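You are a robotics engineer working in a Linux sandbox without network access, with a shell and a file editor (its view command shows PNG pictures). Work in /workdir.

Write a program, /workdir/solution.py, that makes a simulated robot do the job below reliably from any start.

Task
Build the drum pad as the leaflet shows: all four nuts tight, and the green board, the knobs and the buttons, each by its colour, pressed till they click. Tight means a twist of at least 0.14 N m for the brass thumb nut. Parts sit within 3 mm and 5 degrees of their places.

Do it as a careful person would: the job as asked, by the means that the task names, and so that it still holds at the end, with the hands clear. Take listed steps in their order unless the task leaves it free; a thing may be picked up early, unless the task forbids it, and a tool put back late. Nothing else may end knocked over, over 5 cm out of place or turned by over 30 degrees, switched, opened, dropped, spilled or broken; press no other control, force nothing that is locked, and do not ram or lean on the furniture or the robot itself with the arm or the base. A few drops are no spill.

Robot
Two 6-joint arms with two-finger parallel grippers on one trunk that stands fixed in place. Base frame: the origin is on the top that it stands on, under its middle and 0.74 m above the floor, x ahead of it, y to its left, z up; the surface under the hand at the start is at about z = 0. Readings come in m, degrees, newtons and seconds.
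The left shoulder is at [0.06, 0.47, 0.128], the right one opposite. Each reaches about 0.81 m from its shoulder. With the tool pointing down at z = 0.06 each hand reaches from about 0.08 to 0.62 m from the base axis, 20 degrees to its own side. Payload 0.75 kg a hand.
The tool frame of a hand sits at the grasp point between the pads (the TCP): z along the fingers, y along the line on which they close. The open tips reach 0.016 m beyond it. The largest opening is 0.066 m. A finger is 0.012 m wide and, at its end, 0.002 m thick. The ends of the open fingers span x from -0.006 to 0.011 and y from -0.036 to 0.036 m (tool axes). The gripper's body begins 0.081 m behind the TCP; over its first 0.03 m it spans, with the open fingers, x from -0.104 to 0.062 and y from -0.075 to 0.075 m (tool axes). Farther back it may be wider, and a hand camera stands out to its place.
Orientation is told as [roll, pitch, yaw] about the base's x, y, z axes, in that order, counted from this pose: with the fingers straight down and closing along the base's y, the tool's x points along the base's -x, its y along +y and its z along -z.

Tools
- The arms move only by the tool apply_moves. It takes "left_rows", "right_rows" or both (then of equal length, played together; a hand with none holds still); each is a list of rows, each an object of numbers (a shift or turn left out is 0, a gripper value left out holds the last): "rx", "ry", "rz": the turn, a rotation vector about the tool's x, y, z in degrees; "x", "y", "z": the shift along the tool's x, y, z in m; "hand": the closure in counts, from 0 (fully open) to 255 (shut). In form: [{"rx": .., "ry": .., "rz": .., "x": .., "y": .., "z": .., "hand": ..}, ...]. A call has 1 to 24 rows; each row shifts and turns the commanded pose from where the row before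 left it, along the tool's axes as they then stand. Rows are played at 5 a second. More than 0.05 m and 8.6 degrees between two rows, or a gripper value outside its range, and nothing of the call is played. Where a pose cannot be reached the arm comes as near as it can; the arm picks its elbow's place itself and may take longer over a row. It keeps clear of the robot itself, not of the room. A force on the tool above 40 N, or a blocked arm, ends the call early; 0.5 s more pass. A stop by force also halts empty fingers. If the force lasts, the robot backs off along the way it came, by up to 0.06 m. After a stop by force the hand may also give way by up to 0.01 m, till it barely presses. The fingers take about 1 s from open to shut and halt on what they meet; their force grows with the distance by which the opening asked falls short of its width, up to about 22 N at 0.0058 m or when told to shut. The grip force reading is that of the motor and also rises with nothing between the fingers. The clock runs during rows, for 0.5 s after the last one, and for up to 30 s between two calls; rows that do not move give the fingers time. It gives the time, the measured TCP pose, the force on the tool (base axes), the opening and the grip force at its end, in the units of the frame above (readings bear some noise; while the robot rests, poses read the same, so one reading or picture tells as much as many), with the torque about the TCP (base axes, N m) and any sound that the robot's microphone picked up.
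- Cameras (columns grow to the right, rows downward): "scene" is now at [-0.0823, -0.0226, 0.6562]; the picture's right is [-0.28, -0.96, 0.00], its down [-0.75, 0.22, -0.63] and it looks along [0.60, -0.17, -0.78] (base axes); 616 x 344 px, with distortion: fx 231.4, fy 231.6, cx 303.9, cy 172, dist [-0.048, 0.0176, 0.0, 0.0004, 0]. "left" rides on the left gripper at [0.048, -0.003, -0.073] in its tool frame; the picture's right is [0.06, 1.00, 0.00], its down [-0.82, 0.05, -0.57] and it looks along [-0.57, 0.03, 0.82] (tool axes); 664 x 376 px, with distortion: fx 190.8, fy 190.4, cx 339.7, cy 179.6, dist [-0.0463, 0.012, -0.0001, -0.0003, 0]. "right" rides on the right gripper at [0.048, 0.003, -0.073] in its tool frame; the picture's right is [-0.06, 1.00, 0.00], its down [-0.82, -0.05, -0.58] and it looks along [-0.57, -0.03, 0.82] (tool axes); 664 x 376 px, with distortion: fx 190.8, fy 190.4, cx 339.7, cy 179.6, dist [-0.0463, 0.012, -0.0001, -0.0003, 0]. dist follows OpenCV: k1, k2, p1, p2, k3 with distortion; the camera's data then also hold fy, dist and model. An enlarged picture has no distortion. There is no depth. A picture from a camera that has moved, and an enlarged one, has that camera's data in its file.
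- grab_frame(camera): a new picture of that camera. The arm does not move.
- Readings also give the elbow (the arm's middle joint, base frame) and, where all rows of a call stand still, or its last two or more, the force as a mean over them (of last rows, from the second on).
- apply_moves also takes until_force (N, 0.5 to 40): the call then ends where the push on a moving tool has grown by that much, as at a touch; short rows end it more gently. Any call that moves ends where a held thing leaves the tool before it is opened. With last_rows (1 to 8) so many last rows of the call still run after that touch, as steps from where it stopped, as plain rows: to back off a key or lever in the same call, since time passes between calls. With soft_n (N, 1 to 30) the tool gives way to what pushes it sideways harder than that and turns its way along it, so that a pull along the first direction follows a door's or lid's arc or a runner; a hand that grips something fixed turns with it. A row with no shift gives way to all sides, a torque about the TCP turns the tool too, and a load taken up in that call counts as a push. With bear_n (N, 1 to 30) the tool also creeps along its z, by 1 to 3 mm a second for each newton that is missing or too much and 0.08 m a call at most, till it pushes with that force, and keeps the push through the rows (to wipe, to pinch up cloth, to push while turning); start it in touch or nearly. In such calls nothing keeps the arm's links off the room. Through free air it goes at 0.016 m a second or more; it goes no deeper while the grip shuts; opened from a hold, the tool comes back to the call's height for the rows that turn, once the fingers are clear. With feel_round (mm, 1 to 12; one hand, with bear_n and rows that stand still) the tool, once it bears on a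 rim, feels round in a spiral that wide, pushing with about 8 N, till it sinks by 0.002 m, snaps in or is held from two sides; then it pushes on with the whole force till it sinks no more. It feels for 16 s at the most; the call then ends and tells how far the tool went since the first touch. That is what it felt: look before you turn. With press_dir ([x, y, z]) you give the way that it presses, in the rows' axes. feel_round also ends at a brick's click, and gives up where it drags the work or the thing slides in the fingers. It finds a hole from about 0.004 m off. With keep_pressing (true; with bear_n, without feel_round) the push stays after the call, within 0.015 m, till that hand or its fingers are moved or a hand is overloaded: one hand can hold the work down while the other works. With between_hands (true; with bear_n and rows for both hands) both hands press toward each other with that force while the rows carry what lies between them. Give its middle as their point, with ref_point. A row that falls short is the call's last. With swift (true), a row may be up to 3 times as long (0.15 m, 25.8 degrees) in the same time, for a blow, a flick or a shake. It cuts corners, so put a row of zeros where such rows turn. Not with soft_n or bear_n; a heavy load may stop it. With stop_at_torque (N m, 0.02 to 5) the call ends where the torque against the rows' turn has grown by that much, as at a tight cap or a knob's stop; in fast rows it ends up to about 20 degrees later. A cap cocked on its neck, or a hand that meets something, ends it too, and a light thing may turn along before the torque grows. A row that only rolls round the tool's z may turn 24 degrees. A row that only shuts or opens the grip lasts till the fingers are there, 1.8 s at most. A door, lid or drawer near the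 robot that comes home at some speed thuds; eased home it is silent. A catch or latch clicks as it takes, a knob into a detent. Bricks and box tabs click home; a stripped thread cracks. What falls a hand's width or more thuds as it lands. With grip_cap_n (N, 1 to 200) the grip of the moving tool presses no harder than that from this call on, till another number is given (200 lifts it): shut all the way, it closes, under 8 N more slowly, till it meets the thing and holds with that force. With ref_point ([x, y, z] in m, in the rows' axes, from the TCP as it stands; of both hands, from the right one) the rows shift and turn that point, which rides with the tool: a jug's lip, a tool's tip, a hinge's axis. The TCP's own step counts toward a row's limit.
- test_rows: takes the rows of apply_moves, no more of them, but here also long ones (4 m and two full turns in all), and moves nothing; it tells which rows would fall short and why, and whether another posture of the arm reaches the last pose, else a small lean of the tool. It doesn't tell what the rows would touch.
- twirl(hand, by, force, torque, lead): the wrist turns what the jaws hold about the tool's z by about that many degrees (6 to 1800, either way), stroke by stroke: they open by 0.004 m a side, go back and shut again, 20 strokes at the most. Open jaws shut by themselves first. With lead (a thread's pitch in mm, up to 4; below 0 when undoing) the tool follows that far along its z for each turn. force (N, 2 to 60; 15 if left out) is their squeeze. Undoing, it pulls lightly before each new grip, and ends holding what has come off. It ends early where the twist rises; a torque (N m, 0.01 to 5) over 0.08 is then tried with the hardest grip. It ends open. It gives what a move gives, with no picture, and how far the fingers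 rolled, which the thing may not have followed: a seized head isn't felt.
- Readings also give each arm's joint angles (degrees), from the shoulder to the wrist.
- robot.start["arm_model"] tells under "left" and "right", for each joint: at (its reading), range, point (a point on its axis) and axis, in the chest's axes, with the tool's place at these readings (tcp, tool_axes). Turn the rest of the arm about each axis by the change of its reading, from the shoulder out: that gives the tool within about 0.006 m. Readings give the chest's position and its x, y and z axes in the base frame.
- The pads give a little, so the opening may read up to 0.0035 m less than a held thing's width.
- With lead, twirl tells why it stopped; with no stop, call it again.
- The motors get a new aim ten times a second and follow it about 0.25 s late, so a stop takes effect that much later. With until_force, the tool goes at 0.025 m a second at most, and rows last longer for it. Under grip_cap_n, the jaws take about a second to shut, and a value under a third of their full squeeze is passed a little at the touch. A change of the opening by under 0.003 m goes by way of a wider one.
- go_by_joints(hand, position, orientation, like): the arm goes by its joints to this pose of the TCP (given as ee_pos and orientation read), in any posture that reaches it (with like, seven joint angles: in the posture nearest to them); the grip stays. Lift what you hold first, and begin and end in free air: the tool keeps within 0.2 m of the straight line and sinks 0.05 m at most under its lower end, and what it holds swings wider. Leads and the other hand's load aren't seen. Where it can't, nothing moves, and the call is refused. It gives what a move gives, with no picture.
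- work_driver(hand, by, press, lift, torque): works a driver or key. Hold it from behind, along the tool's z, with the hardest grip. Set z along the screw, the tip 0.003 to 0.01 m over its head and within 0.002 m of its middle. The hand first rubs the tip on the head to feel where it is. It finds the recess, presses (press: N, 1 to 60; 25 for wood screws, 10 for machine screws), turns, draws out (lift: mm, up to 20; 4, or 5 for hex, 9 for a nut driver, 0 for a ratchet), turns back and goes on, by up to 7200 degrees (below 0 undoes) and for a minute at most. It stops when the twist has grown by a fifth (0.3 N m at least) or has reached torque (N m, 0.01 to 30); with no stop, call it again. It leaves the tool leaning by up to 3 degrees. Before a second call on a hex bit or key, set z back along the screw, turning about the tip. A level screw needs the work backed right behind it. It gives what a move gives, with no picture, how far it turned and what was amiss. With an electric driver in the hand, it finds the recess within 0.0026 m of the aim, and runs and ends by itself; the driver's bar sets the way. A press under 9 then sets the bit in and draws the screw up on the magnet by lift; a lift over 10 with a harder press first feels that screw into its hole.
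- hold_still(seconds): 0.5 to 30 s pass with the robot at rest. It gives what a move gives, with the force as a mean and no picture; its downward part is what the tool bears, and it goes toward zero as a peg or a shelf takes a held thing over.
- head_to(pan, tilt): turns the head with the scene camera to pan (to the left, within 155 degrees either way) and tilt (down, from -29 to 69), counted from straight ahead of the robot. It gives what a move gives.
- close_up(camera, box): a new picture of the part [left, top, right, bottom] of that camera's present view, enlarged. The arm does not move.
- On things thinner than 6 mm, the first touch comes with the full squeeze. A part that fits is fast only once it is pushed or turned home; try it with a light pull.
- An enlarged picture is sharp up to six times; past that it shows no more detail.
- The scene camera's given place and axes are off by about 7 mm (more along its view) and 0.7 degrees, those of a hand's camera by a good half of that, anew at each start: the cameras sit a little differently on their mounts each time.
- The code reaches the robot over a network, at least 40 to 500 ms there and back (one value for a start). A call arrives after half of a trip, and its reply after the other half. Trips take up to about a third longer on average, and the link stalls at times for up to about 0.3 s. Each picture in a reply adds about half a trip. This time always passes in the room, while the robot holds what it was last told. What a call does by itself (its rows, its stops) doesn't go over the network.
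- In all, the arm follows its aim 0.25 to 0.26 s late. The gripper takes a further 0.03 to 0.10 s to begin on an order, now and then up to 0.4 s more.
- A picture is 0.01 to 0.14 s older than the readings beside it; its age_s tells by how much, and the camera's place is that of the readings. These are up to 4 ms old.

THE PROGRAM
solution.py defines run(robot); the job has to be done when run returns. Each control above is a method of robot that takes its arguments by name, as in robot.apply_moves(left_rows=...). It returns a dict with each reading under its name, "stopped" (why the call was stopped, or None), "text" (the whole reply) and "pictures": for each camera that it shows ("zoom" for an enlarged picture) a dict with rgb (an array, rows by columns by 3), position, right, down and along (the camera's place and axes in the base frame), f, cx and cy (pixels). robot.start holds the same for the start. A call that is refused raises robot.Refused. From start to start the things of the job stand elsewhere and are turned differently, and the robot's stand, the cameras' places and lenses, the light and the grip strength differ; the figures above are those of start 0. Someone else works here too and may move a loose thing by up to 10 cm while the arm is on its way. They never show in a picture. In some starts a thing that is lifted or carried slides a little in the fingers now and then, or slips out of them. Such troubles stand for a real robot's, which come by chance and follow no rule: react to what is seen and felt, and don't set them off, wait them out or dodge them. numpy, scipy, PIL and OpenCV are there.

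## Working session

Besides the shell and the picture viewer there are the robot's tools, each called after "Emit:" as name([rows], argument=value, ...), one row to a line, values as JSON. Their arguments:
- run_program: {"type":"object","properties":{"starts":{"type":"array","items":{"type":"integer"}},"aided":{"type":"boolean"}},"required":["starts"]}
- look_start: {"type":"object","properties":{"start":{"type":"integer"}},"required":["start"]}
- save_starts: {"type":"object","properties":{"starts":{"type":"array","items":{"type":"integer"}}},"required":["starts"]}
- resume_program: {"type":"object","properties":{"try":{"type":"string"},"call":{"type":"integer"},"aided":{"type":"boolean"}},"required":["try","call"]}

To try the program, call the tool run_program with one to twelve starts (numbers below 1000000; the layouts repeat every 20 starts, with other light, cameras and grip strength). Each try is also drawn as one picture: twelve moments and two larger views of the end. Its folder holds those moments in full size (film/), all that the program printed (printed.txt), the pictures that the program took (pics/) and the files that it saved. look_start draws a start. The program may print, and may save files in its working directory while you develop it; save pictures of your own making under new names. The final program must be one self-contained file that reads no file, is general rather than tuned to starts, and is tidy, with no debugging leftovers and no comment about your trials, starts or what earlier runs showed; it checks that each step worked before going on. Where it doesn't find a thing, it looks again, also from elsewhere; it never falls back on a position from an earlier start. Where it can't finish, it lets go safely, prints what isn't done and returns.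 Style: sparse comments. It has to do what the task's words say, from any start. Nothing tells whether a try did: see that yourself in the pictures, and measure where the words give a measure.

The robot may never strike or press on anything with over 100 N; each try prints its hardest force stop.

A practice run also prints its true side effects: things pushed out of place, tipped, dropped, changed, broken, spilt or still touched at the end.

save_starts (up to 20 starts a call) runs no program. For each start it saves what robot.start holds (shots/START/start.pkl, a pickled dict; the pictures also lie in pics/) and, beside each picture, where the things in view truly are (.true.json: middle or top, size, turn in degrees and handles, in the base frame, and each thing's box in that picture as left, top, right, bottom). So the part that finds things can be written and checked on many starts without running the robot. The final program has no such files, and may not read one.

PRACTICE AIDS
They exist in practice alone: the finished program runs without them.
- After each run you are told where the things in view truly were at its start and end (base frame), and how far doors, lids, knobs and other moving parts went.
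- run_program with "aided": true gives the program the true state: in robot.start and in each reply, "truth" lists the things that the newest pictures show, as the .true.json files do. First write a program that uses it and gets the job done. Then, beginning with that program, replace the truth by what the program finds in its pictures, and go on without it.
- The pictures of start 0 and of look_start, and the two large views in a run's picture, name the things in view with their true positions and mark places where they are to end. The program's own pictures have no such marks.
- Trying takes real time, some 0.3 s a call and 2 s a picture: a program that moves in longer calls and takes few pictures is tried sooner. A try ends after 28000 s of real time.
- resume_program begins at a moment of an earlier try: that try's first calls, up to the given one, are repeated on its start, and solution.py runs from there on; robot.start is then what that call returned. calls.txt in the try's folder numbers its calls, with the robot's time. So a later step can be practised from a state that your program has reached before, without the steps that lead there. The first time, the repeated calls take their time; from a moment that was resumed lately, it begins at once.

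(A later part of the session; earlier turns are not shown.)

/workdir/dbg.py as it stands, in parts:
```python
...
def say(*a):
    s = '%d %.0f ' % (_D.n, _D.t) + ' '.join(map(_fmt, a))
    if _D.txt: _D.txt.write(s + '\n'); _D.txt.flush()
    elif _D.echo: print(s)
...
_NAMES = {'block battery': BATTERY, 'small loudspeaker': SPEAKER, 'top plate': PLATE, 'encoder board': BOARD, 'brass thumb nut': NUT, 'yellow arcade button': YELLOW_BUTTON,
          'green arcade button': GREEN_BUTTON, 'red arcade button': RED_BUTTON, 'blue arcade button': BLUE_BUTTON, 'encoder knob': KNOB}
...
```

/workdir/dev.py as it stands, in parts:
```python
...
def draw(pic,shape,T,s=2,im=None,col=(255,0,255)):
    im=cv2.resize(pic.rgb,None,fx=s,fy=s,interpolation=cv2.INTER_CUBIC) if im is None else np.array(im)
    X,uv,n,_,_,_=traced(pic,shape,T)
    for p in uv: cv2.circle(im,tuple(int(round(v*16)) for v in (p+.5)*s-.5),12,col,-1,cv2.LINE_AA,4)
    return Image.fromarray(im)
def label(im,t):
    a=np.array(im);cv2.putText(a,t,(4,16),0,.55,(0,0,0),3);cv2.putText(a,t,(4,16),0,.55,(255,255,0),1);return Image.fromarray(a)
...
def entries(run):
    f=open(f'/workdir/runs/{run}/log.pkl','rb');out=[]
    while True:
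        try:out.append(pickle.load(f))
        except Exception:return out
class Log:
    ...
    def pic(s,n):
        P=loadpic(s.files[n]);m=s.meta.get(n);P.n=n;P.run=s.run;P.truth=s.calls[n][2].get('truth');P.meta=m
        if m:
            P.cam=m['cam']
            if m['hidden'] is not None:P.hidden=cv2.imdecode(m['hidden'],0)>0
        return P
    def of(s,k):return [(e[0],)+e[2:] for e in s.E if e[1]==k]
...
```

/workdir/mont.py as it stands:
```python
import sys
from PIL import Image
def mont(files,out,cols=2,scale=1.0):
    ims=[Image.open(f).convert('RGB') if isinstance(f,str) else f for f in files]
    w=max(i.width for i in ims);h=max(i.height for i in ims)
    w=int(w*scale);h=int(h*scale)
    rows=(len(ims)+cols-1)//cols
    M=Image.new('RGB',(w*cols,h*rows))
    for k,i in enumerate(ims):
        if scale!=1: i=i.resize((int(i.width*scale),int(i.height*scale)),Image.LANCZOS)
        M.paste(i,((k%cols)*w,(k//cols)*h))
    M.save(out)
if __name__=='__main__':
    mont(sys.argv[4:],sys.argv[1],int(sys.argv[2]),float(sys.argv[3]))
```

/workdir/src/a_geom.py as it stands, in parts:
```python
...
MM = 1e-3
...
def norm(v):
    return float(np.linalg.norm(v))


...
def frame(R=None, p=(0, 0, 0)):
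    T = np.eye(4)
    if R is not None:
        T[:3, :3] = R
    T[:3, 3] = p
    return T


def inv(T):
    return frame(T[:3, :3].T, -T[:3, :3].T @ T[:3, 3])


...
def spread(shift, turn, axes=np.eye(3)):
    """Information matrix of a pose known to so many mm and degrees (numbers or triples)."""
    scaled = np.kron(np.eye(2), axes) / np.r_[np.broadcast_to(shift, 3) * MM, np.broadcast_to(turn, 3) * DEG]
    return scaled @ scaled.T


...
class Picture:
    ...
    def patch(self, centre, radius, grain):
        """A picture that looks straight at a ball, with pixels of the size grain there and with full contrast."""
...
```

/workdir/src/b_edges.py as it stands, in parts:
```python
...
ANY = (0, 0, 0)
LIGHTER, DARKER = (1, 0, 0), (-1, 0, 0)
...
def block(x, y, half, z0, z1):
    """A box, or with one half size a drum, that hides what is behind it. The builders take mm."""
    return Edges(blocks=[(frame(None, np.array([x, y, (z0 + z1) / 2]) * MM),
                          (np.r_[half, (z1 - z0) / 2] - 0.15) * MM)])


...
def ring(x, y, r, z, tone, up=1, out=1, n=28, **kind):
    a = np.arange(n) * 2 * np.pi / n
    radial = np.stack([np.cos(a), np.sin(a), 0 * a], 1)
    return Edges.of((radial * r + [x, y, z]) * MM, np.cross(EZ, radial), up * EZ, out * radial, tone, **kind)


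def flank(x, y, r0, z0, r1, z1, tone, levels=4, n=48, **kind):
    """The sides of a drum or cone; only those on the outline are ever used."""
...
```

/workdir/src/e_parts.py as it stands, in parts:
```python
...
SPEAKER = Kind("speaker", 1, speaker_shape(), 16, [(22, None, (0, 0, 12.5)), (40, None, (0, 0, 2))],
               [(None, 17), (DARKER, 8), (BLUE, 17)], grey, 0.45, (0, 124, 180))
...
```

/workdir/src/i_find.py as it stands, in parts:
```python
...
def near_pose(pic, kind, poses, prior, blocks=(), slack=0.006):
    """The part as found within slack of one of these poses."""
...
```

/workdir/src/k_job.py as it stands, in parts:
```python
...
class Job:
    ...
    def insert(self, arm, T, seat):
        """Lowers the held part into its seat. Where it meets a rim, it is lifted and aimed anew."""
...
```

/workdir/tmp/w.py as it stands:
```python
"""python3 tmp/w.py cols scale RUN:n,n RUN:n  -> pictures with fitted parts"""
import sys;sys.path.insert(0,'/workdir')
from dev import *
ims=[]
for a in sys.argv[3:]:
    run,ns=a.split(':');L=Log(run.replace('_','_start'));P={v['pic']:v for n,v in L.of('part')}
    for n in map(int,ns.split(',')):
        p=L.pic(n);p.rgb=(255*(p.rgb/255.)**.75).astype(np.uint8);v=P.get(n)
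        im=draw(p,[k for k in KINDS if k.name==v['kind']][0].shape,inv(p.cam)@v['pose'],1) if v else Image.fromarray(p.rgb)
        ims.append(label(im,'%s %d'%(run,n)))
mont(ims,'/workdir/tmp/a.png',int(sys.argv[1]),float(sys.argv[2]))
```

```bash
cd /workdir && for s in 63 67 69; do echo "#### $s"; awk '/===== placed back left nut/,0' runs/020_start$s/say.txt | cut -c1-130 | grep -E " turn | nut " | awk 'NR<=14 || /turn 14/' ; done
```

```text
#### 63
265 328 nut 0.53 [0.9 0.7 61.2] 0.08 ERR[0.4 0.5 -1.3] tilt 0/0 foot 63
269 336   turn 307.93 twist 0.091 20.80 [-1.3 0.9 5.7] 157.22 TRUE[65.0 85.0 69.0] yaw -5 tilt 0
273 341 nut 0.57 [0.1 -0.5 60.5] 0.29 ERR[-0.3 -0.7 -2.0] tilt 0/0 foot 62
278 352   turn 316.08 twist 0.089 20.80 [-1.5 1.7 10.7] 157.12 TRUE[65.0 85.0 68.0] yaw 53 tilt 0
282 356 nut 0.56 [-0.2 -0.1 59.2] 0.82 ERR[-0.6 -0.4 -2.3] tilt 0/0 foot 61
287 362   turn 45.14 twist 0.098 20.80 [2.7 1.3 8.2] -112.15 TRUE[65.0 85.0 68.0] yaw 8 tilt 0
288 363   turn 45.14 twist 0.100 20.80 [1.9 -1.8 8.2] -67.60 TRUE[63.0 87.0 68.0] yaw -37 tilt 0
289 364   turn 45.14 twist 0.110 20.80 [-0.4 -1.4 8.1] -22.43 TRUE[62.0 87.0 68.0] yaw -81 tilt 0
290 365   turn 45.14 twist 0.058 20.80 [-1.6 0.6 8.1] 22.97 TRUE[62.0 87.0 68.0] yaw -127 tilt 0
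291 366   turn 45.14 twist 0.030 20.80 [-0.6 2.9 7.9] 68.25 TRUE[62.0 87.0 67.0] yaw -172 tilt 0
292 368   turn 45.14 twist 0.120 20.80 [1.6 3.4 8.0] 112.85 TRUE[62.0 87.0 67.0] yaw 144 tilt 0
293 368   turn 45.14 twist 0.081 20.80 [3.5 2.3 8.0] 158.20 TRUE[62.0 87.0 67.0] yaw 99 tilt 0
297 373 nut 0.54 [-1.4 0.9 59.2] 0.12 ERR[1.2 -1.3 -1.3] tilt 0/0 foot 61
302 379   turn 45.14 twist 0.051 20.30 [2.5 0.5 13.5] -113.70 TRUE[62.0 87.0 67.0] yaw 54 tilt 0
370 455   turn 14.00 twist 0.391 20.50 [7.5 1.0 11.8] -145.14 TRUE[60.0 89.0 64.0] yaw -88 tilt 0
371 456   turn 14.00 twist 0.160 20.00 [10.2 0.7 11.8] -130.61 TRUE[60.0 89.0 64.0] yaw -88 tilt 0
372 457   turn 14.00 twist 0.137 19.00 [12.6 0.1 11.9] -116.65 TRUE[60.0 89.0 64.0] yaw -88 tilt 0
380 463   turn 14.00 twist 0.350 20.50 [5.4 1.0 14.0] -144.59 TRUE[60.0 89.0 64.0] yaw -89 tilt 0
381 464   turn 14.00 twist 0.170 20.80 [6.8 0.7 14.4] -130.03 TRUE[60.0 89.0 64.0] yaw -89 tilt 0
382 465   turn 14.00 twist 0.388 20.30 [7.1 -0.2 14.4] -116.42 TRUE[60.0 89.0 64.0] yaw -89 tilt 0
#### 67
183 253 nut 0.58 [1.0 0.3 61.6] 0.35 ERR[0.5 0.0 -0.9] tilt 0/0 foot 63
189 265   turn 307.69 twist 0.058 21.30 [-0.2 -2.2 8.8] 157.03 TRUE[65.0 85.0 69.0] yaw -103 tilt 0
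193 270 nut 0.62 [1.2 0.1 61.1] 0.42 ERR[0.7 -0.1 -1.4] tilt 0/0 foot 62
197 277   turn 314.73 twist 0.061 21.00 [0.5 -1.8 10.1] 157.06 TRUE[65.0 85.0 68.0] yaw -60 tilt 0
201 282 nut 0.56 [1.3 -0.1 60.5] 0.23 ERR[0.8 -0.4 -1.0] tilt 0/0 foot 61
206 293   turn 315.83 twist 0.084 21.00 [7.7 -0.3 8.8] 157.08 TRUE[62.0 87.0 67.0] yaw -7 tilt 0
210 297 nut 0.54 [-1.1 1.2 60.4] 1.04 ERR[1.4 -0.9 -0.1] tilt 1/0 foot 61
214 305   turn 315.40 twist 0.061 21.30 [0.5 -0.5 8.2] 157.28 TRUE[62.0 88.0 67.0] yaw 44 tilt 0
218 310 nut 0.49 [0.1 0.8 60.4] 0.36 ERR[2.6 -2.4 -0.1] tilt 0/0 foot 60
223 319   turn 316.10 twist 0.044 20.70 [0.9 -0.3 10.4] 157.68 TRUE[62.0 88.0 66.0] yaw 85 tilt 0
227 323 nut 0.49 [0.7 -0.0 60.2] 0.43 ERR[3.3 -3.2 0.7] tilt 0/0 foot 59
232 333   turn 316.30 twist 0.063 21.30 [1.2 0.5 9.1] 157.19 TRUE[62.0 88.0 65.0] yaw 130 tilt 0
236 338 nut 0.53 [1.0 -0.4 59.6] 0.24 ERR[3.5 -3.6 1.1] tilt 0/0 foot 59
241 346   turn 314.97 twist 0.167 21.30 [-0.4 1.1 9.2] 157.03 TRUE[62.0 88.0 64.0] yaw -176 tilt 0
248 354   turn 14.00 twist 0.280 20.70 [3.8 -2.7 10.9] -144.51 TRUE[62.0 88.0 64.0] yaw 178 tilt 0
249 355   turn 14.00 twist 0.214 21.00 [4.7 -3.4 10.7] -130.45 TRUE[62.0 88.0 64.0] yaw 174 tilt 0
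250 356   turn 14.00 twist 0.131 20.70 [5.7 -3.5 11.0] -115.96 TRUE[62.0 88.0 64.0] yaw 174 tilt 0
259 365   turn 14.00 twist 0.165 20.70 [5.4 -2.1 12.5] -144.67 TRUE[62.0 88.0 64.0] yaw 174 tilt 0
260 365   turn 14.00 twist 0.319 21.00 [6.9 -2.2 12.3] -131.20 TRUE[62.0 88.0 64.0] yaw 172 tilt 0
261 366   turn 14.00 twist 0.271 20.20 [9.1 -2.2 12.4] -117.25 TRUE[62.0 88.0 64.0] yaw 172 tilt 0
#### 69
189 242 nut 0.48 [1.0 0.4 61.5] 0.20 ERR[0.4 0.2 -1.0] tilt 0/0 foot 63
194 253   turn 308.52 twist 0.100 20.80 [1.3 -1.8 7.4] 157.68 TRUE[65.0 85.0 69.0] yaw 112 tilt 0
198 258 nut 0.58 [0.9 0.5 60.9] 0.19 ERR[0.4 0.3 -1.6] tilt 0/0 foot 62
201 264   turn 316.23 twist 0.051 21.40 [0.1 -2.0 10.5] 157.10 TRUE[65.0 85.0 68.0] yaw 159 tilt 0
205 269 nut 0.57 [1.4 0.2 60.5] 0.28 ERR[0.8 0.1 -1.0] tilt 0/0 foot 61
210 279   turn 315.26 twist 0.080 20.80 [0.8 -1.8 8.9] 156.87 TRUE[65.0 85.0 67.0] yaw -156 tilt 0
214 283 nut 0.57 [1.3 0.2 59.8] 0.30 ERR[0.7 0.1 -0.7] tilt 0/0 foot 61
219 293   turn 315.05 twist 0.060 20.80 [1.5 -1.7 7.0] 156.84 TRUE[65.0 85.0 67.0] yaw -98 tilt 0
223 298 nut 0.57 [1.4 0.2 59.0] 0.36 ERR[0.8 0.0 -1.5] tilt 0/0 foot 60
228 304   turn 45.14 twist 0.069 20.80 [-0.6 -1.7 11.0] -113.63 TRUE[65.0 85.0 66.0] yaw -143 tilt 0
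229 305   turn 45.14 twist 0.088 20.80 [-0.9 -0.9 10.9] -68.15 TRUE[65.0 85.0 66.0] yaw 172 tilt 0
230 306   turn 45.14 twist 0.101 20.80 [-0.6 -0.0 10.8] -22.97 TRUE[65.0 85.0 66.0] yaw 127 tilt 0
231 307   turn 45.14 twist 0.121 20.80 [0.4 0.5 10.8] 21.66 TRUE[65.0 85.0 66.0] yaw 82 tilt 0
232 308   turn 45.14 twist 0.062 20.80 [1.3 0.1 10.7] 67.02 TRUE[65.0 85.0 66.0] yaw 36 tilt 0
272 353   turn 14.00 twist 0.161 20.80 [4.8 -2.3 12.0] -143.76 TRUE[65.0 85.0 64.0] yaw 44 tilt 0
273 354   turn 14.00 twist 0.261 20.50 [5.4 -2.1 12.3] -129.88 TRUE[65.0 85.0 64.0] yaw 42 tilt 0
274 354   turn 14.00 twist 0.281 20.80 [6.4 -1.8 12.3] -115.83 TRUE[65.0 85.0 64.0] yaw 35 tilt 0
283 362   turn 14.00 twist 0.290 20.80 [4.4 -2.1 12.7] -144.50 TRUE[65.0 85.0 64.0] yaw 35 tilt 0
284 363   turn 14.00 twist 0.150 20.80 [5.7 -2.0 12.7] -130.12 TRUE[65.0 85.0 64.0] yaw 35 tilt 0
285 364   turn 14.00 twist 0.319 20.50 [7.6 -1.8 12.8] -116.50 TRUE[65.0 85.0 64.0] yaw 34 tilt 0
```

```bash
cd /workdir && ls exp; grep -n -i "twirl" exp/*.py | cut -c1-220; grep -i twirl runs/010_start14/calls.txt runs/010_start4/calls.txt | cut -c1-250; ls runs/010_start14; grep -i -B1 -A2 "twirl\|rolled" runs/010_start14/say.txt runs/010_start4/say.txt | cut -c1-400 | head -40
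```

```text
e1.py
e2.py
e3.py
e4.py
restore.py
exp/e2.py:61:                r=A.call('twirl',hand=A.side,by=720,force=15,torque=.18,lead=.8);say('twirl',(A.pose[:3,3]-seat[:3,3])/MM,A.q/DEG);A.lose_track();A.zoom(seat[:3,3],.03);say(tr(name,c))
runs/010_start14/calls.txt:219 339.7 s twirl
runs/010_start14/calls.txt:221 417.8 s twirl
runs/010_start14/calls.txt:223 487.9 s twirl
runs/010_start4/calls.txt:218 374.9 s twirl
runs/010_start4/calls.txt:220 441.0 s twirl
runs/010_start4/calls.txt:222 519.9 s twirl
calls.txt
film
film.png
log.pkl
pics
printed.txt
say.txt
solution.py
runs/010_start14/say.txt-218 307   ends [-0.5 0.9 0.1] 0.57
runs/010_start14/say.txt:219 340    > twirl fingers rolled: 228.0 | strokes: 5 | stopped: the twist at the wrist rose to the torque asked for
runs/010_start14/say.txt:219 340 twirl [2.3 0.3 20.5] [62.6 40.6 63.8 3.2 77.1 129.1]
runs/010_start14/say.txt-220 340 ([array([-194.,  129.,    7.]), array([-129.,  -18.,   16.]), array([-202., -130.,    7.]), array([-65., -85.,  69.])], [(-96.0, 0), (-70.0, 0), (-4.0, 0), (150.0, 0)])
runs/010_start14/say.txt:221 418    > twirl fingers rolled: 381.0 | strokes: 7
runs/010_start14/say.txt:221 418 twirl [2.3 0.6 23.6] [62.8 40.9 62.7 2.9 78.4 146.7]
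runs/010_start14/say.txt-222 418 ([array([-194.,  129.,    7.]), array([-129.,  -18.,   16.]), array([-202., -130.,    7.]), array([-65., -85.,  68.])], [(-96.0, 0), (-70.0, 0), (-4.0, 0), (104.0, 0)])
runs/010_start14/say.txt:223 488    > twirl fingers rolled: 421.0 | strokes: 7
runs/010_start14/say.txt:223 488 twirl [2.4 -0.2 19.9] [62.8 41.2 63.0 2.7 78.2 142.0]
runs/010_start14/say.txt-224 488 ([array([-194.,  129.,    7.]), array([-129.,  -18.,   16.]), array([-202., -130.,    7.]), array([-65., -85.,  67.])], [(-96.0, 0), (-70.0, 0), (-4.0, 0), (28.0, 0)])
runs/010_start14/say.txt-227 492 TRUTH thumb nut ([array([-194.,  129.,    7.]), array([-129.,  -18.,   16.]), array([-202., -130.,    7.]), array([-65., -85.,  67.])], [(-96.0, 0), (-70.0, 0), (-4.0, 0), (28.0, 0)])
--
runs/010_start4/say.txt-217 314   ends [-0.4 1.5 0.1] 0.86
runs/010_start4/say.txt:218 375    > twirl fingers rolled: 152.0 | strokes: 4
runs/010_start4/say.txt:218 375 twirl [-2.6 3.2 13.1] [62.9 21.6 95.3 3.5 64.1 175.3]
runs/010_start4/say.txt-219 375 ([array([-117.,  101.,   16.]), array([-159.,   34.,   16.]), array([-221.,   -8.,    7.]), array([-65., -85.,  69.])], [(102.0, 0), (-19.0, 0), (42.0, 0), (81.0, 0)])
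runs/010_start4/say.txt:220 441    > twirl fingers rolled: 161.0 | strokes: 3
runs/010_start4/say.txt:220 441 twirl [-0.2 -0.5 14.2] [62.0 22.4 94.0 4.2 66.8 173.2]
runs/010_start4/say.txt-221 441 ([array([-117.,  101.,   16.]), array([-159.,   34.,   16.]), array([-221.,   -8.,    7.]), array([-65., -85.,  69.])], [(102.0, 0), (-19.0, 0), (42.0, 0), (-82.0, 0)])
runs/010_start4/say.txt:222 520    > twirl fingers rolled: 3.0 | strokes: 3
runs/010_start4/say.txt:222 520 twirl [1.7 1.1 17.6] [61.8 23.2 92.2 4.6 69.2 111.9]
runs/010_start4/say.txt-223 520 ([array([-117.,  101.,   16.]), array([-159.,   34.,   16.]), array([-221.,   -8.,    7.]), array([-65., -85.,  69.])], [(102.0, 0), (-19.0, 0), (42.0, 0), (-82.0, 0)])
runs/010_start4/say.txt-226 524 TRUTH thumb nut ([array([-117.,  101.,   16.]), array([-159.,   34.,   16.]), array([-221.,   -8.,    7.]), array([-65., -85.,  69.])], [(102.0, 0), (-19.0, 0), (42.0, 0), (-82.0, 0)])
```

```bash
cd /workdir && for r in runs/020_*; do echo "## $r"; awk '/===== loudspeaker 0/,/===== top plate 0/' $r/say.txt | grep -E " hold | seated | grip |TROUBLE|aimed" | cut -c1-175 | head -16; done
```

```text
## runs/020_start55
73 100 grip speaker 2.22 ('right', 0, 15, np.float64(0.0), np.float64(0.5), 0.012) [71.0 1.9 132.6 -2.4 32.0 -47.3]
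76 105 grip speaker 1.32 ('right', 0, 15, np.float64(0.0), np.float64(0.5), 0.012) [70.8 1.8 132.8 -1.7 31.9 -49.1]
81 114 hold 0.56 0.63 [-0.2 -0.1 0.5 -0.1 -3.2 0.1] [3.0 -0.1 11.3] 21.00 ERR[-1.6 -0.1 -1.2] tilt 14/15 foot 40
84 119 hold 0.66 0.67 [0.1 -0.2 -0.1 -0.2 0.0 0.0] [3.2 -0.3 11.3] 21.00 ERR[-0.1 1.2 -0.4] tilt 0/4 foot 40
90 126 aimed [-0.1 0.2 8.0 -0.7 0.5 -0.4] ERR[-0.4 1.1 -0.4] tilt 0/5 foot 26
95 132 seated 0.76 [0.6 1.3 0.8 0.5 -0.1 0.1] ERR[0.3 1.0 -0.6] tilt 0/0 foot 21
95 132 grip battery 1.94 ('right', 0, 0, np.float64(4.71238898038469), np.float64(0.5), 0.012) [29.9 36.0 82.5 4.3 63.3 -58.6]
98 136 grip battery 0.83 ('right', 0, 5, np.float64(1.5707963267948966), np.float64(0.2), 0.012) [28.9 33.7 85.6 7.3 59.6 -60.9]
104 145 hold 0.81 0.81 [0.5 0.0 0.3 0.2 -0.1 -0.0] [3.3 0.1 12.6] 25.00 ERR[-1.0 -0.4 0.7] tilt 0/0 foot 49
107 150 hold 0.80 0.80 [0.1 -0.2 -0.0 0.4 0.0 0.2] [3.4 -0.0 12.5] 25.00 ERR[-0.6 -0.0 0.2] tilt 0/0 foot 42
113 158 aimed [-0.3 -1.2 8.5 -1.1 0.5 -0.0] ERR[-0.5 -0.2 -0.7] tilt 1/1 foot 28
118 162 hold 0.82 0.82 [-0.0 -0.0 0.0 0.1 -0.0 0.0] [3.3 -0.0 12.6] 25.00 ERR[-0.9 -0.0 -0.4] tilt 0/1 foot 38
124 170 aimed [-0.7 -0.9 7.5 -0.1 0.1 -0.2] ERR[-1.0 -0.1 0.3] tilt 0/1 foot 27
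129 175 hold 0.80 0.81 [-0.0 -0.0 0.0 0.1 -0.0 0.0] [3.3 -0.0 12.6] 25.00 ERR[-1.0 0.4 -0.4] tilt 0/1 foot 39
135 183 aimed [1.3 -0.4 8.8 -1.4 1.0 -0.1] ERR[-0.9 -0.3 -0.3] tilt 1/2 foot 28
140 189 seated 0.80 [0.0 -1.4 4.8 -3.7 0.6 0.3] ERR[-1.2 -1.0 3.6] tilt 3/0 foot 21
## runs/020_start60
79 131 grip speaker 1.11 ('right', 0, 10, np.float64(0.0), np.float64(0.1), 0.012) [34.6 30.4 91.6 1.7 46.1 -0.1]
82 134 grip speaker 0.49 ('right', 0, 10, np.float64(0.0), np.float64(0.1), 0.012) [34.8 30.6 91.6 0.8 45.4 0.8]
86 142 hold 0.59 0.69 [-0.4 -0.1 0.4 -0.0 -4.1 0.0] [2.2 -0.1 12.8] 20.80 ERR[0.4 0.3 -0.2] tilt 4/0 foot 48
89 148 hold 0.67 0.68 [0.0 -0.1 -0.2 -0.0 -0.2 0.0] [2.3 -0.2 12.6] 20.80 ERR[-0.2 1.0 0.1] tilt 0/4 foot 42
95 158 aimed [0.2 1.0 8.4 -0.5 0.4 0.3] ERR[-0.1 0.9 0.0] tilt 0/5 foot 26
100 165 seated 0.75 [0.7 1.4 0.8 0.5 -0.2 -0.1] ERR[0.3 1.2 -0.6] tilt 0/0 foot 21
100 165 TROUBLE the battery can't be reached
110 174 TROUBLE the battery can't be reached
117 174 TROUBLE the battery can't be reached
124 174 TROUBLE the battery can't be reached
131 174 TROUBLE the battery can't be reached
138 174 TROUBLE the battery can't be reached
145 174 TROUBLE the battery can't be reached
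## runs/020_start61
70 90 grip speaker 1.30 ('right', 0, 20, np.float64(0.0), np.float64(0.3), 0.012) [41.6 45.8 67.8 2.2 45.7 -3.9]
73 93 grip speaker 0.77 ('right', 0, 20, np.float64(0.0), np.float64(0.3), 0.012) [41.6 45.8 67.8 2.2 45.5 -3.8]
78 101 hold 0.51 0.58 [-0.5 -0.1 0.1 -0.4 -1.1 0.2] [2.2 -0.2 10.9] 20.90 ERR[0.2 -0.8 0.9] tilt 1/0 foot 47
81 104 hold 0.56 0.65 [-0.2 0.0 0.0 -0.0 -1.5 -0.0] [2.3 -0.2 10.9] 20.90 ERR[-0.9 0.9 -0.1] tilt 1/1 foot 40
87 111 aimed [-0.5 -0.3 6.6 0.1 -0.0 -0.1] ERR[-0.8 0.5 0.2] tilt 0/3 foot 24
92 116 seated 0.67 [0.1 1.5 1.1 0.0 -0.4 -0.0] ERR[-0.3 1.2 -0.3] tilt 0/0 foot 21
92 116 grip battery 1.47 ('right', 0, 10, np.float64(4.71238898038469), np.float64(0.1), 0.012) [41.1 17.6 110.9 -8.4 45.0 60.4]
95 121 grip battery 0.62 ('right', 0, 10, np.float64(4.71238898038469), np.float64(0.1), 0.012) [41.5 18.4 109.9 -9.0 46.5 61.3]
100 128 hold 0.78 0.78 [-0.9 -0.0 0.4 -0.4 -0.2 -0.2] [1.2 -0.1 11.4] 24.90 ERR[-0.6 -0.6 0.4] tilt 0/0 foot 47
103 134 hold 0.81 0.81 [0.2 0.1 -0.1 -0.0 0.0 0.0] [1.4 -0.0 11.2] 24.90 ERR[-1.1 0.6 -0.2] tilt 0/1 foot 42
109 141 aimed [0.1 -0.3 8.5 -0.8 0.4 0.2] ERR[-1.2 0.7 0.4] tilt 0/1 foot 28
114 146 seated 0.77 [0.0 -0.7 3.6 -2.1 -0.2 0.3] ERR[-0.3 -0.6 2.4] tilt 2/0 foot 21
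## runs/020_start62
82 133 grip speaker 2.28 ('right', 0, 20, np.float64(0.0), np.float64(0.3), 0.012) [48.4 37.1 83.1 -3.5 40.6 -1.9]
86 143 grip speaker 0.76 ('right', 0, 20, np.float64(0.0), np.float64(0.3), 0.012) [47.7 37.0 83.7 -1.0 39.3 -3.8]
92 153 hold 0.51 0.60 [-1.5 -0.1 0.6 -0.2 -3.2 0.0] [3.3 -0.1 13.2] 20.80 ERR[0.6 0.8 -0.4] tilt 2/1 foot 47
95 158 hold 0.65 0.65 [0.1 -0.0 -0.4 -0.2 0.1 0.0] [3.4 -0.2 12.9] 20.80 ERR[-0.7 1.0 -0.3] tilt 0/3 foot 40
97 160 aimed [0.2 -0.1 7.1 0.1 0.1 -0.1] ERR[-1.1 1.6 -0.3] tilt 0/3 foot 26
102 166 hold 0.64 0.65 [0.1 0.0 -0.1 -0.2 0.1 0.0] [3.5 -0.2 12.7] 20.80 ERR[-0.5 0.8 -0.1] tilt 0/4 foot 37
105 170 aimed [0.3 0.0 7.7 -0.1 0.2 0.2] ERR[-1.0 0.8 0.3] tilt 0/3 foot 26
110 176 seated 0.66 [-0.1 0.8 0.7 0.1 0.0 0.1] ERR[-0.4 0.5 -0.7] tilt 0/0 foot 21
110 176 grip battery 8.70 ('right', 1, -20, np.float64(3.141592653589793), np.float64(4.0), 0.012) [20.0 59.3 45.1 19.2 70.7 99.4]
114 185 grip battery 7.77 ('right', 1, -20, np.float64(3.141592653589793), np.float64(4.0), 0.012) [21.3 57.8 46.7 15.6 68.9 100.7]
120 195 hold 0.62 0.73 [-3.2 -0.1 0.4 -0.1 -0.3 0.6] [-0.8 -0.1 12.1] 46.80 ERR[0.0 -0.9 0.5] tilt 3/0 foot 37
124 203 hold 0.65 0.76 [-1.9 -0.1 1.3 0.6 -4.6 0.1] [-1.6 -0.1 13.8] 46.80 ERR[1.4 0.3 -2.0] tilt 4/7 foot 40
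130 210 aimed [-0.2 -0.4 7.7 -0.2 0.3 0.3] ERR[1.5 -0.5 -2.5] tilt 0/12 foot 27
135 217 seated 0.69 [0.6 1.3 -0.2 0.7 -2.1 -0.6] ERR[2.0 1.0 -4.3] tilt 2/15 foot 21
## runs/020_start63
78 97 grip speaker 1.12 ('right', 0, 10, np.float64(0.0), np.float64(0.1), 0.012) [24.0 18.4 109.5 1.7 40.1 -0.6]
81 101 grip speaker 0.28 ('right', 0, 10, np.float64(0.0), np.float64(0.1), 0.012) [24.0 19.0 109.3 0.7 39.4 0.4]
86 108 hold 0.59 0.72 [-1.3 -0.1 0.0 -0.5 -4.1 0.1] [3.2 -0.2 12.2] 20.80 ERR[1.2 0.4 0.3] tilt 3/0 foot 46
89 114 hold 0.66 0.66 [0.4 0.1 -0.7 -0.0 0.1 0.0] [3.5 -0.1 11.5] 20.80 ERR[-0.5 0.3 0.8] tilt 0/4 foot 41
95 121 aimed [0.6 1.2 6.8 0.4 -0.1 -0.3] ERR[0.2 1.0 0.4] tilt 0/4 foot 24
100 126 seated 0.77 [0.3 1.2 2.2 4.3 -0.9 0.0] ERR[-0.2 0.4 0.8] tilt 4/0 foot 21
100 126 grip battery 1.18 ('right', 0, 10, np.float64(4.71238898038469), np.float64(0.2), 0.012) [82.7 9.9 123.8 1.3 36.8 10.3]
111 134 grip battery 5.99 ('right', 1, -5, np.float64(3.141592653589793), np.float64(1.1), 0.012) [89.2 22.7 105.9 8.1 47.1 101.1]
114 144 grip battery 4.43 ('right', 1, -5, np.float64(3.141592653589793), np.float64(1.1), 0.012) [89.9 23.4 104.3 6.5 49.1 103.0]
119 152 hold 0.77 0.78 [-1.3 -0.0 1.1 -0.6 1.1 0.2] [1.9 -0.2 11.7] 46.80 ERR[-0.5 -0.1 -1.2] tilt 1/0 foot 40
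122 157 hold 0.82 0.82 [0.3 -0.2 -0.2 0.8 0.9 0.3] [2.0 -0.1 11.4] 46.80 ERR[0.4 0.0 -1.0] tilt 1/1 foot 43
128 164 aimed [-0.1 -0.2 8.6 0.0 0.2 0.3] ERR[1.5 -0.4 -0.5] tilt 0/2 foot 28
133 170 seated 0.79 [-0.8 0.4 2.5 -0.6 6.0 -0.0] ERR[-0.3 0.3 1.3] tilt 6/0 foot 21
133 170 TROUBLE the battery isn't in its place
143 177 grip battery 2.58 ('left', 0, 15, np.float64(4.71238898038469), np.float64(0.1), 0.012) [-59.5 53.2 51.3 -2.2 58.4 31.6]
146 186 grip battery 1.34 ('left', 0, 15, np.float64(4.71238898038469), np.float64(0.8), 0.012) [-57.7 54.8 47.4 -8.1 63.8 35.0]
## runs/020_start65
70 122 grip speaker 1.32 ('right', 0, 20, np.float64(0.0), np.float64(0.3), 0.012) [33.6 23.0 105.6 5.4 31.7 -3.2]
73 126 grip speaker 0.64 ('right', 0, 20, np.float64(0.0), np.float64(0.3), 0.012) [33.6 23.0 105.6 5.0 31.4 -2.6]
79 138 hold 0.48 0.58 [-1.2 -0.1 0.8 -0.4 -1.1 0.1] [3.0 -0.3 13.0] 20.70 ERR[0.3 0.6 0.2] tilt 0/0 foot 49
82 142 hold 0.55 0.64 [-0.1 0.0 0.0 -0.2 -1.4 0.1] [3.1 -0.3 13.0] 20.70 ERR[-0.3 0.6 -0.7] tilt 1/1 foot 40
88 152 aimed [-0.4 0.4 9.2 -0.1 0.2 -0.2] ERR[-0.6 0.3 -0.2] tilt 0/3 foot 28
93 160 seated 0.63 [0.2 0.8 1.2 -0.7 -0.3 -0.0] ERR[-0.0 0.7 -0.2] tilt 0/0 foot 21
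96 164 grip battery 4.14 ('right', 1, 10, np.float64(3.141592653589793), np.float64(0.4), 0.012) [20.5 60.4 40.6 8.2 93.0 19.1]
99 170 grip battery 20.48 ('right', 1, 75, np.float64(0.0), np.float64(15.6), 0.012) [18.7 69.4 26.9 13.0 105.3 17.8]
103 179 hold 0.54 0.56 [-0.4 0.1 0.9 0.5 -0.1 0.8] [2.7 -0.1 11.1] 47.20 ERR[-4.6 0.1 -2.9] tilt 98/24 foot 36
109 194 grip battery 2.45 ('right', 0, 15, np.float64(1.5707963267948966), np.float64(0.2), 0.012) [14.8 56.1 50.4 23.5 84.8 -78.6]
121 208 grip battery 2.16 ('right', 0, 10, np.float64(4.71238898038469), np.float64(0.2), 0.012) [71.9 40.8 73.4 2.0 56.3 -0.4]
124 221 grip battery 0.32 ('right', 0, 10, np.float64(4.71238898038469), np.float64(0.1), 0.012) [71.3 40.8 73.5 3.8 56.2 -1.9]
130 232 hold 0.81 0.82 [-0.4 -0.2 0.3 0.1 -0.4 0.2] [1.9 -0.1 11.0] 25.00 ERR[-0.4 -0.1 0.3] tilt 0/0 foot 47
133 238 hold 0.81 0.81 [0.1 0.2 -0.2 -0.3 0.1 -0.1] [2.0 -0.0 10.8] 25.00 ERR[-0.6 -0.1 -0.3] tilt 0/1 foot 41
139 247 aimed [-0.9 0.7 9.3 -0.6 0.5 0.1] ERR[-1.0 -0.2 0.2] tilt 0/1 foot 29
144 255 seated 0.72 [0.2 -0.7 3.1 -1.6 -0.0 0.0] ERR[-0.0 -0.5 2.0] tilt 1/0 foot 21
## runs/020_start67
66 92 grip speaker 2.29 ('right', 0, 20, np.float64(0.0), np.float64(0.2), 0.012) [27.4 20.7 108.8 -1.9 29.5 0.1]
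70 100 grip speaker 0.70 ('right', 0, 20, np.float64(0.0), np.float64(0.2), 0.012) [27.2 21.4 108.3 -2.0 29.7 0.2]
74 106 hold 0.56 0.61 [0.6 -0.1 -0.7 -0.0 -0.2 -0.0] [4.2 -0.1 12.3] 21.00 ERR[0.4 -0.1 0.5] tilt 0/0 foot 50
77 111 hold 0.52 0.63 [-0.5 0.0 0.4 -0.7 -3.4 0.3] [4.4 -0.3 12.4] 21.00 ERR[-0.1 0.5 0.1] tilt 3/0 foot 39
83 118 aimed [-0.7 -0.1 6.1 -0.3 0.1 0.2] ERR[-1.0 0.7 -0.3] tilt 0/4 foot 24
88 123 seated 0.72 [-0.4 1.2 0.7 0.5 -0.1 -0.1] ERR[-0.8 0.8 -0.7] tilt 0/0 foot 21
91 126 grip battery 2.21 ('right', 0, 10, np.float64(1.5707963267948966), np.float64(0.1), 0.012) [79.6 22.5 105.0 -10.5 54.3 -106.2]
    grip = self.approach(part, seat)
94 132 TROUBLE crash
105 142 grip battery 3.16 ('right', 0, 10, np.float64(1.5707963267948966), np.float64(0.1), 0.012) [77.5 21.4 107.2 -7.2 50.5 -110.7]
109 154 grip battery 1.33 ('right', 0, 10, np.float64(1.5707963267948966), np.float64(0.1), 0.012) [79.3 21.3 106.7 -10.3 51.9 -106.9]
115 162 hold 0.81 0.81 [-1.0 -0.1 -0.1 0.0 -0.4 -0.2] [2.4 -0.1 14.1] 24.90 ERR[-0.3 -1.0 -0.5] tilt 15/15 foot 41
118 168 hold 0.80 0.79 [-0.0 -0.1 0.9 0.0 -0.4 0.0] [2.5 -0.1 15.0] 24.90 ERR[-0.4 -0.2 0.1] tilt 0/1 foot 40
124 175 aimed [0.8 -0.9 8.4 -0.6 0.4 0.1] ERR[-0.4 0.1 0.2] tilt 0/1 foot 27
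129 180 seated 0.79 [-0.0 -1.0 3.6 -2.2 0.2 0.1] ERR[-0.3 -0.8 2.4] tilt 2/0 foot 21
## runs/020_start69
70 90 grip speaker 1.31 ('right', 0, 15, np.float64(0.0), np.float64(0.3), 0.012) [35.5 11.0 120.4 2.4 31.8 -1.7]
73 93 grip speaker 0.47 ('right', 0, 15, np.float64(0.0), np.float64(0.3), 0.012) [33.6 20.2 108.7 0.4 33.3 0.4]
76 96 grip speaker 1.02 ('right', 0, 15, np.float64(0.0), np.float64(0.3), 0.012) [33.4 20.3 108.2 1.4 34.2 -0.6]
81 103 hold 0.50 0.64 [-0.4 -0.3 0.7 -0.2 -4.3 0.0] [3.2 -0.3 12.2] 20.80 ERR[-0.0 0.1 0.8] tilt 4/0 foot 48
84 107 hold 0.65 0.65 [-0.1 0.0 0.2 -0.2 0.0 0.0] [3.1 -0.3 12.4] 20.80 ERR[-0.8 1.0 0.4] tilt 0/4 foot 39
90 114 aimed [-0.7 -2.0 4.9 -1.6 0.6 0.2] ERR[-0.0 1.0 -0.5] tilt 1/6 foot 22
94 117 hold 0.67 0.67 [0.1 0.0 -0.1 -0.1 -0.1 0.0] [3.2 -0.3 12.3] 20.80 ERR[-0.4 0.0 -0.2] tilt 0/5 foot 39
100 124 aimed [0.8 0.5 9.4 0.2 -0.2 0.3] ERR[-0.6 1.2 -1.0] tilt 0/4 foot 27
105 130 seated 0.73 [0.1 0.4 0.9 0.4 -0.1 0.1] ERR[-0.3 0.2 -0.5] tilt 0/0 foot 21
105 130 grip battery 7.16 ('right', 0, 30, np.float64(4.71238898038469), np.float64(1.6), 0.012) [16.1 57.0 51.9 32.5 59.0 -70.9]
108 135 grip battery 6.54 ('right', 0, 35, np.float64(4.71238898038469), np.float64(4.7), 0.012) [15.5 53.7 59.5 38.2 51.8 -78.3]
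113 143 hold 0.80 0.80 [-0.4 -0.2 1.4 0.1 -0.5 -0.4] [2.0 -0.1 12.2] 25.00 ERR[0.0 -0.5 1.3] tilt 0/0 foot 38
116 148 hold 0.73 0.73 [0.1 -0.0 -0.2 0.1 -0.1 -0.0] [2.2 -0.1 11.9] 25.00 ERR[-0.4 0.6 0.2] tilt 0/0 foot 42
119 151 aimed [-0.2 -0.3 8.2 -0.6 0.2 -0.3] ERR[0.5 0.7 -1.0] tilt 0/1 foot 28
124 157 seated 0.65 [-0.7 -0.9 2.5 -0.8 -0.3 -0.4] ERR[-1.1 -0.8 1.4] tilt 0/0 foot 21
```

```bash
cd /workdir && python3 tmp/w.py 3 0.9 020_60:86,100 020_69:81 020_55:140 020_62:130,135 && python3 -c "
from PIL import Image; print(Image.open('/workdir/tmp/a.png').size)"
```

```text
(1791, 678)
```

View /workdir/tmp/a.png

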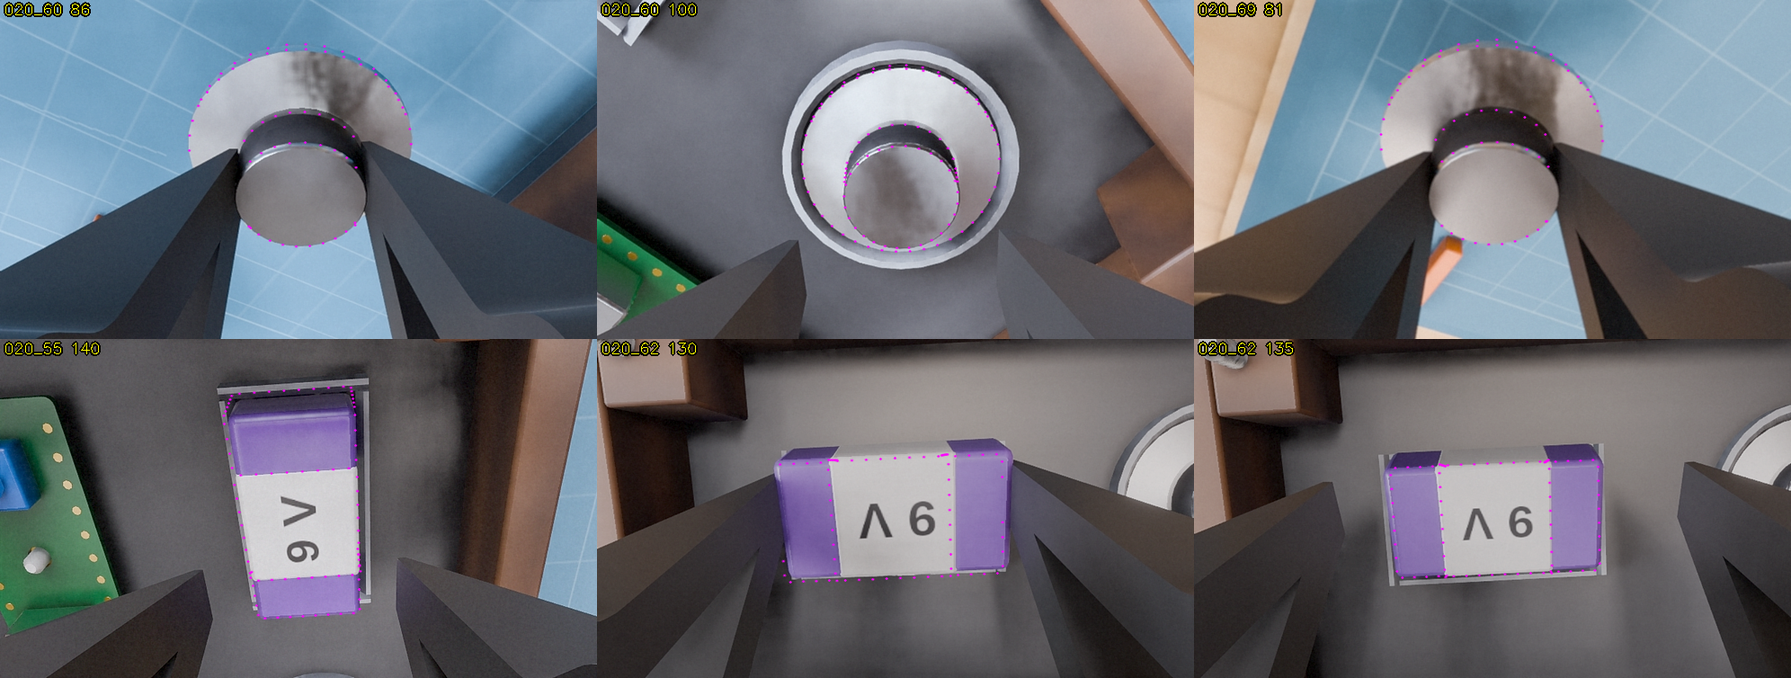

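```bash
cd /workdir && cat > tmp/cases.py <<'E'
import sys;sys.path.insert(0,'/workdir')
from dev import *
import re
def cases(pattern,kind,words):
    for r in sorted(glob.glob('/workdir/runs/'+pattern)):
        run=os.path.basename(r);L=Log(run)
        W={}
        for l in open(r+'/say.txt'):
            m=re.match(r'(\d+) \d+ (hold|aimed|seated|examine|nut) ',l)
            if m:W[int(m[1])]=m[2]
        for n,v in L.of('part'):
            if v['kind']==kind.name and W.get(n) in words and v['pic'] in L.files:
                P=L.pic(v['pic']);ts=[t for t in P.truth or [] if _N.get(t['name'])==kind.name]
                if not ts:continue
                t=min(ts,key=lambda t:norm(t['centre']-L.c-v['pose'][:3,3]))
                P.tool=P.cam@inv(P.meta['mount']);P.t=t;P.centre=t['centre']-L.c;P.word=W[n];P.pose=v['pose'];P.tag='%s:%d'%(run.replace('start',''),n)
                yield P
import dev
_N={k:v.name for k,v in dev._NAMES.items()}
E
cat > tmp/s1.py <<'E'
from cases import *
Ps=[P for P in cases('020*',SPEAKER,('hold','seated','examine')) if P.t['tilt']==0]
print(len(Ps),[P.word[0] for P in Ps],Ps[0].t)
def shape(x):
    e = ring(0, 0, x['r0'], x['z0'], ANY, up=-1, n=40) + ring(0, 0, x['r1'], x['z1'], ANY, n=40, crease=True)
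    e += ring(0, 0, x['r2'], x['z2'], DARKER, up=-1) + flank(0, 0, x['r2'], 7, x['r2'], 15, DARKER) + ring(0, 0, x['r3'], x['z3'], ANY, crease=True)
    return e + block(0, 0, (10.7,), 0, 15.) + block(0, 0, (19.5,), 0.3, 1.5)
ims=[]
for P in Ps[:9]:
    T=frame(None,P.centre-SPEAKER.middle)
    if P.word=='hold':
        p=near_pose(P,SPEAKER,[T],spread((2,2,.3),.1))
    else:
        T[2,3]=(20.6 if P.word=='seated' else 9.3)*MM;p=near_pose(P,SPEAKER,[T],spread((2,2,.1),.1))
    Q=P.patch(p.middle,.026,.00009)
    ims.append(label(draw(Q,SPEAKER.shape,inv(Q.cam)@p.pose,1),'%s %.2f'%(P.tag,p.merit)))
mont(ims,'/workdir/tmp/a.png',3,.9)
E
cd tmp && python3 s1.py
```

```text
23 ['s', 'e', 'h', 's', 'e', 'h', 's', 'e', 's', 'e', 'h', 's', 'e', 'h', 's', 'e', 'h', 'h', 's', 'e', 'e', 'h', 's'] {'name': 'small loudspeaker', 'centre': [0.31, 0.09, 0.029], 'size': [0.04, 0.04, 0.016], 'yaw': -122.0, 'tilt': 0, 'foot_top_z': [0.021, 0.037]}
```

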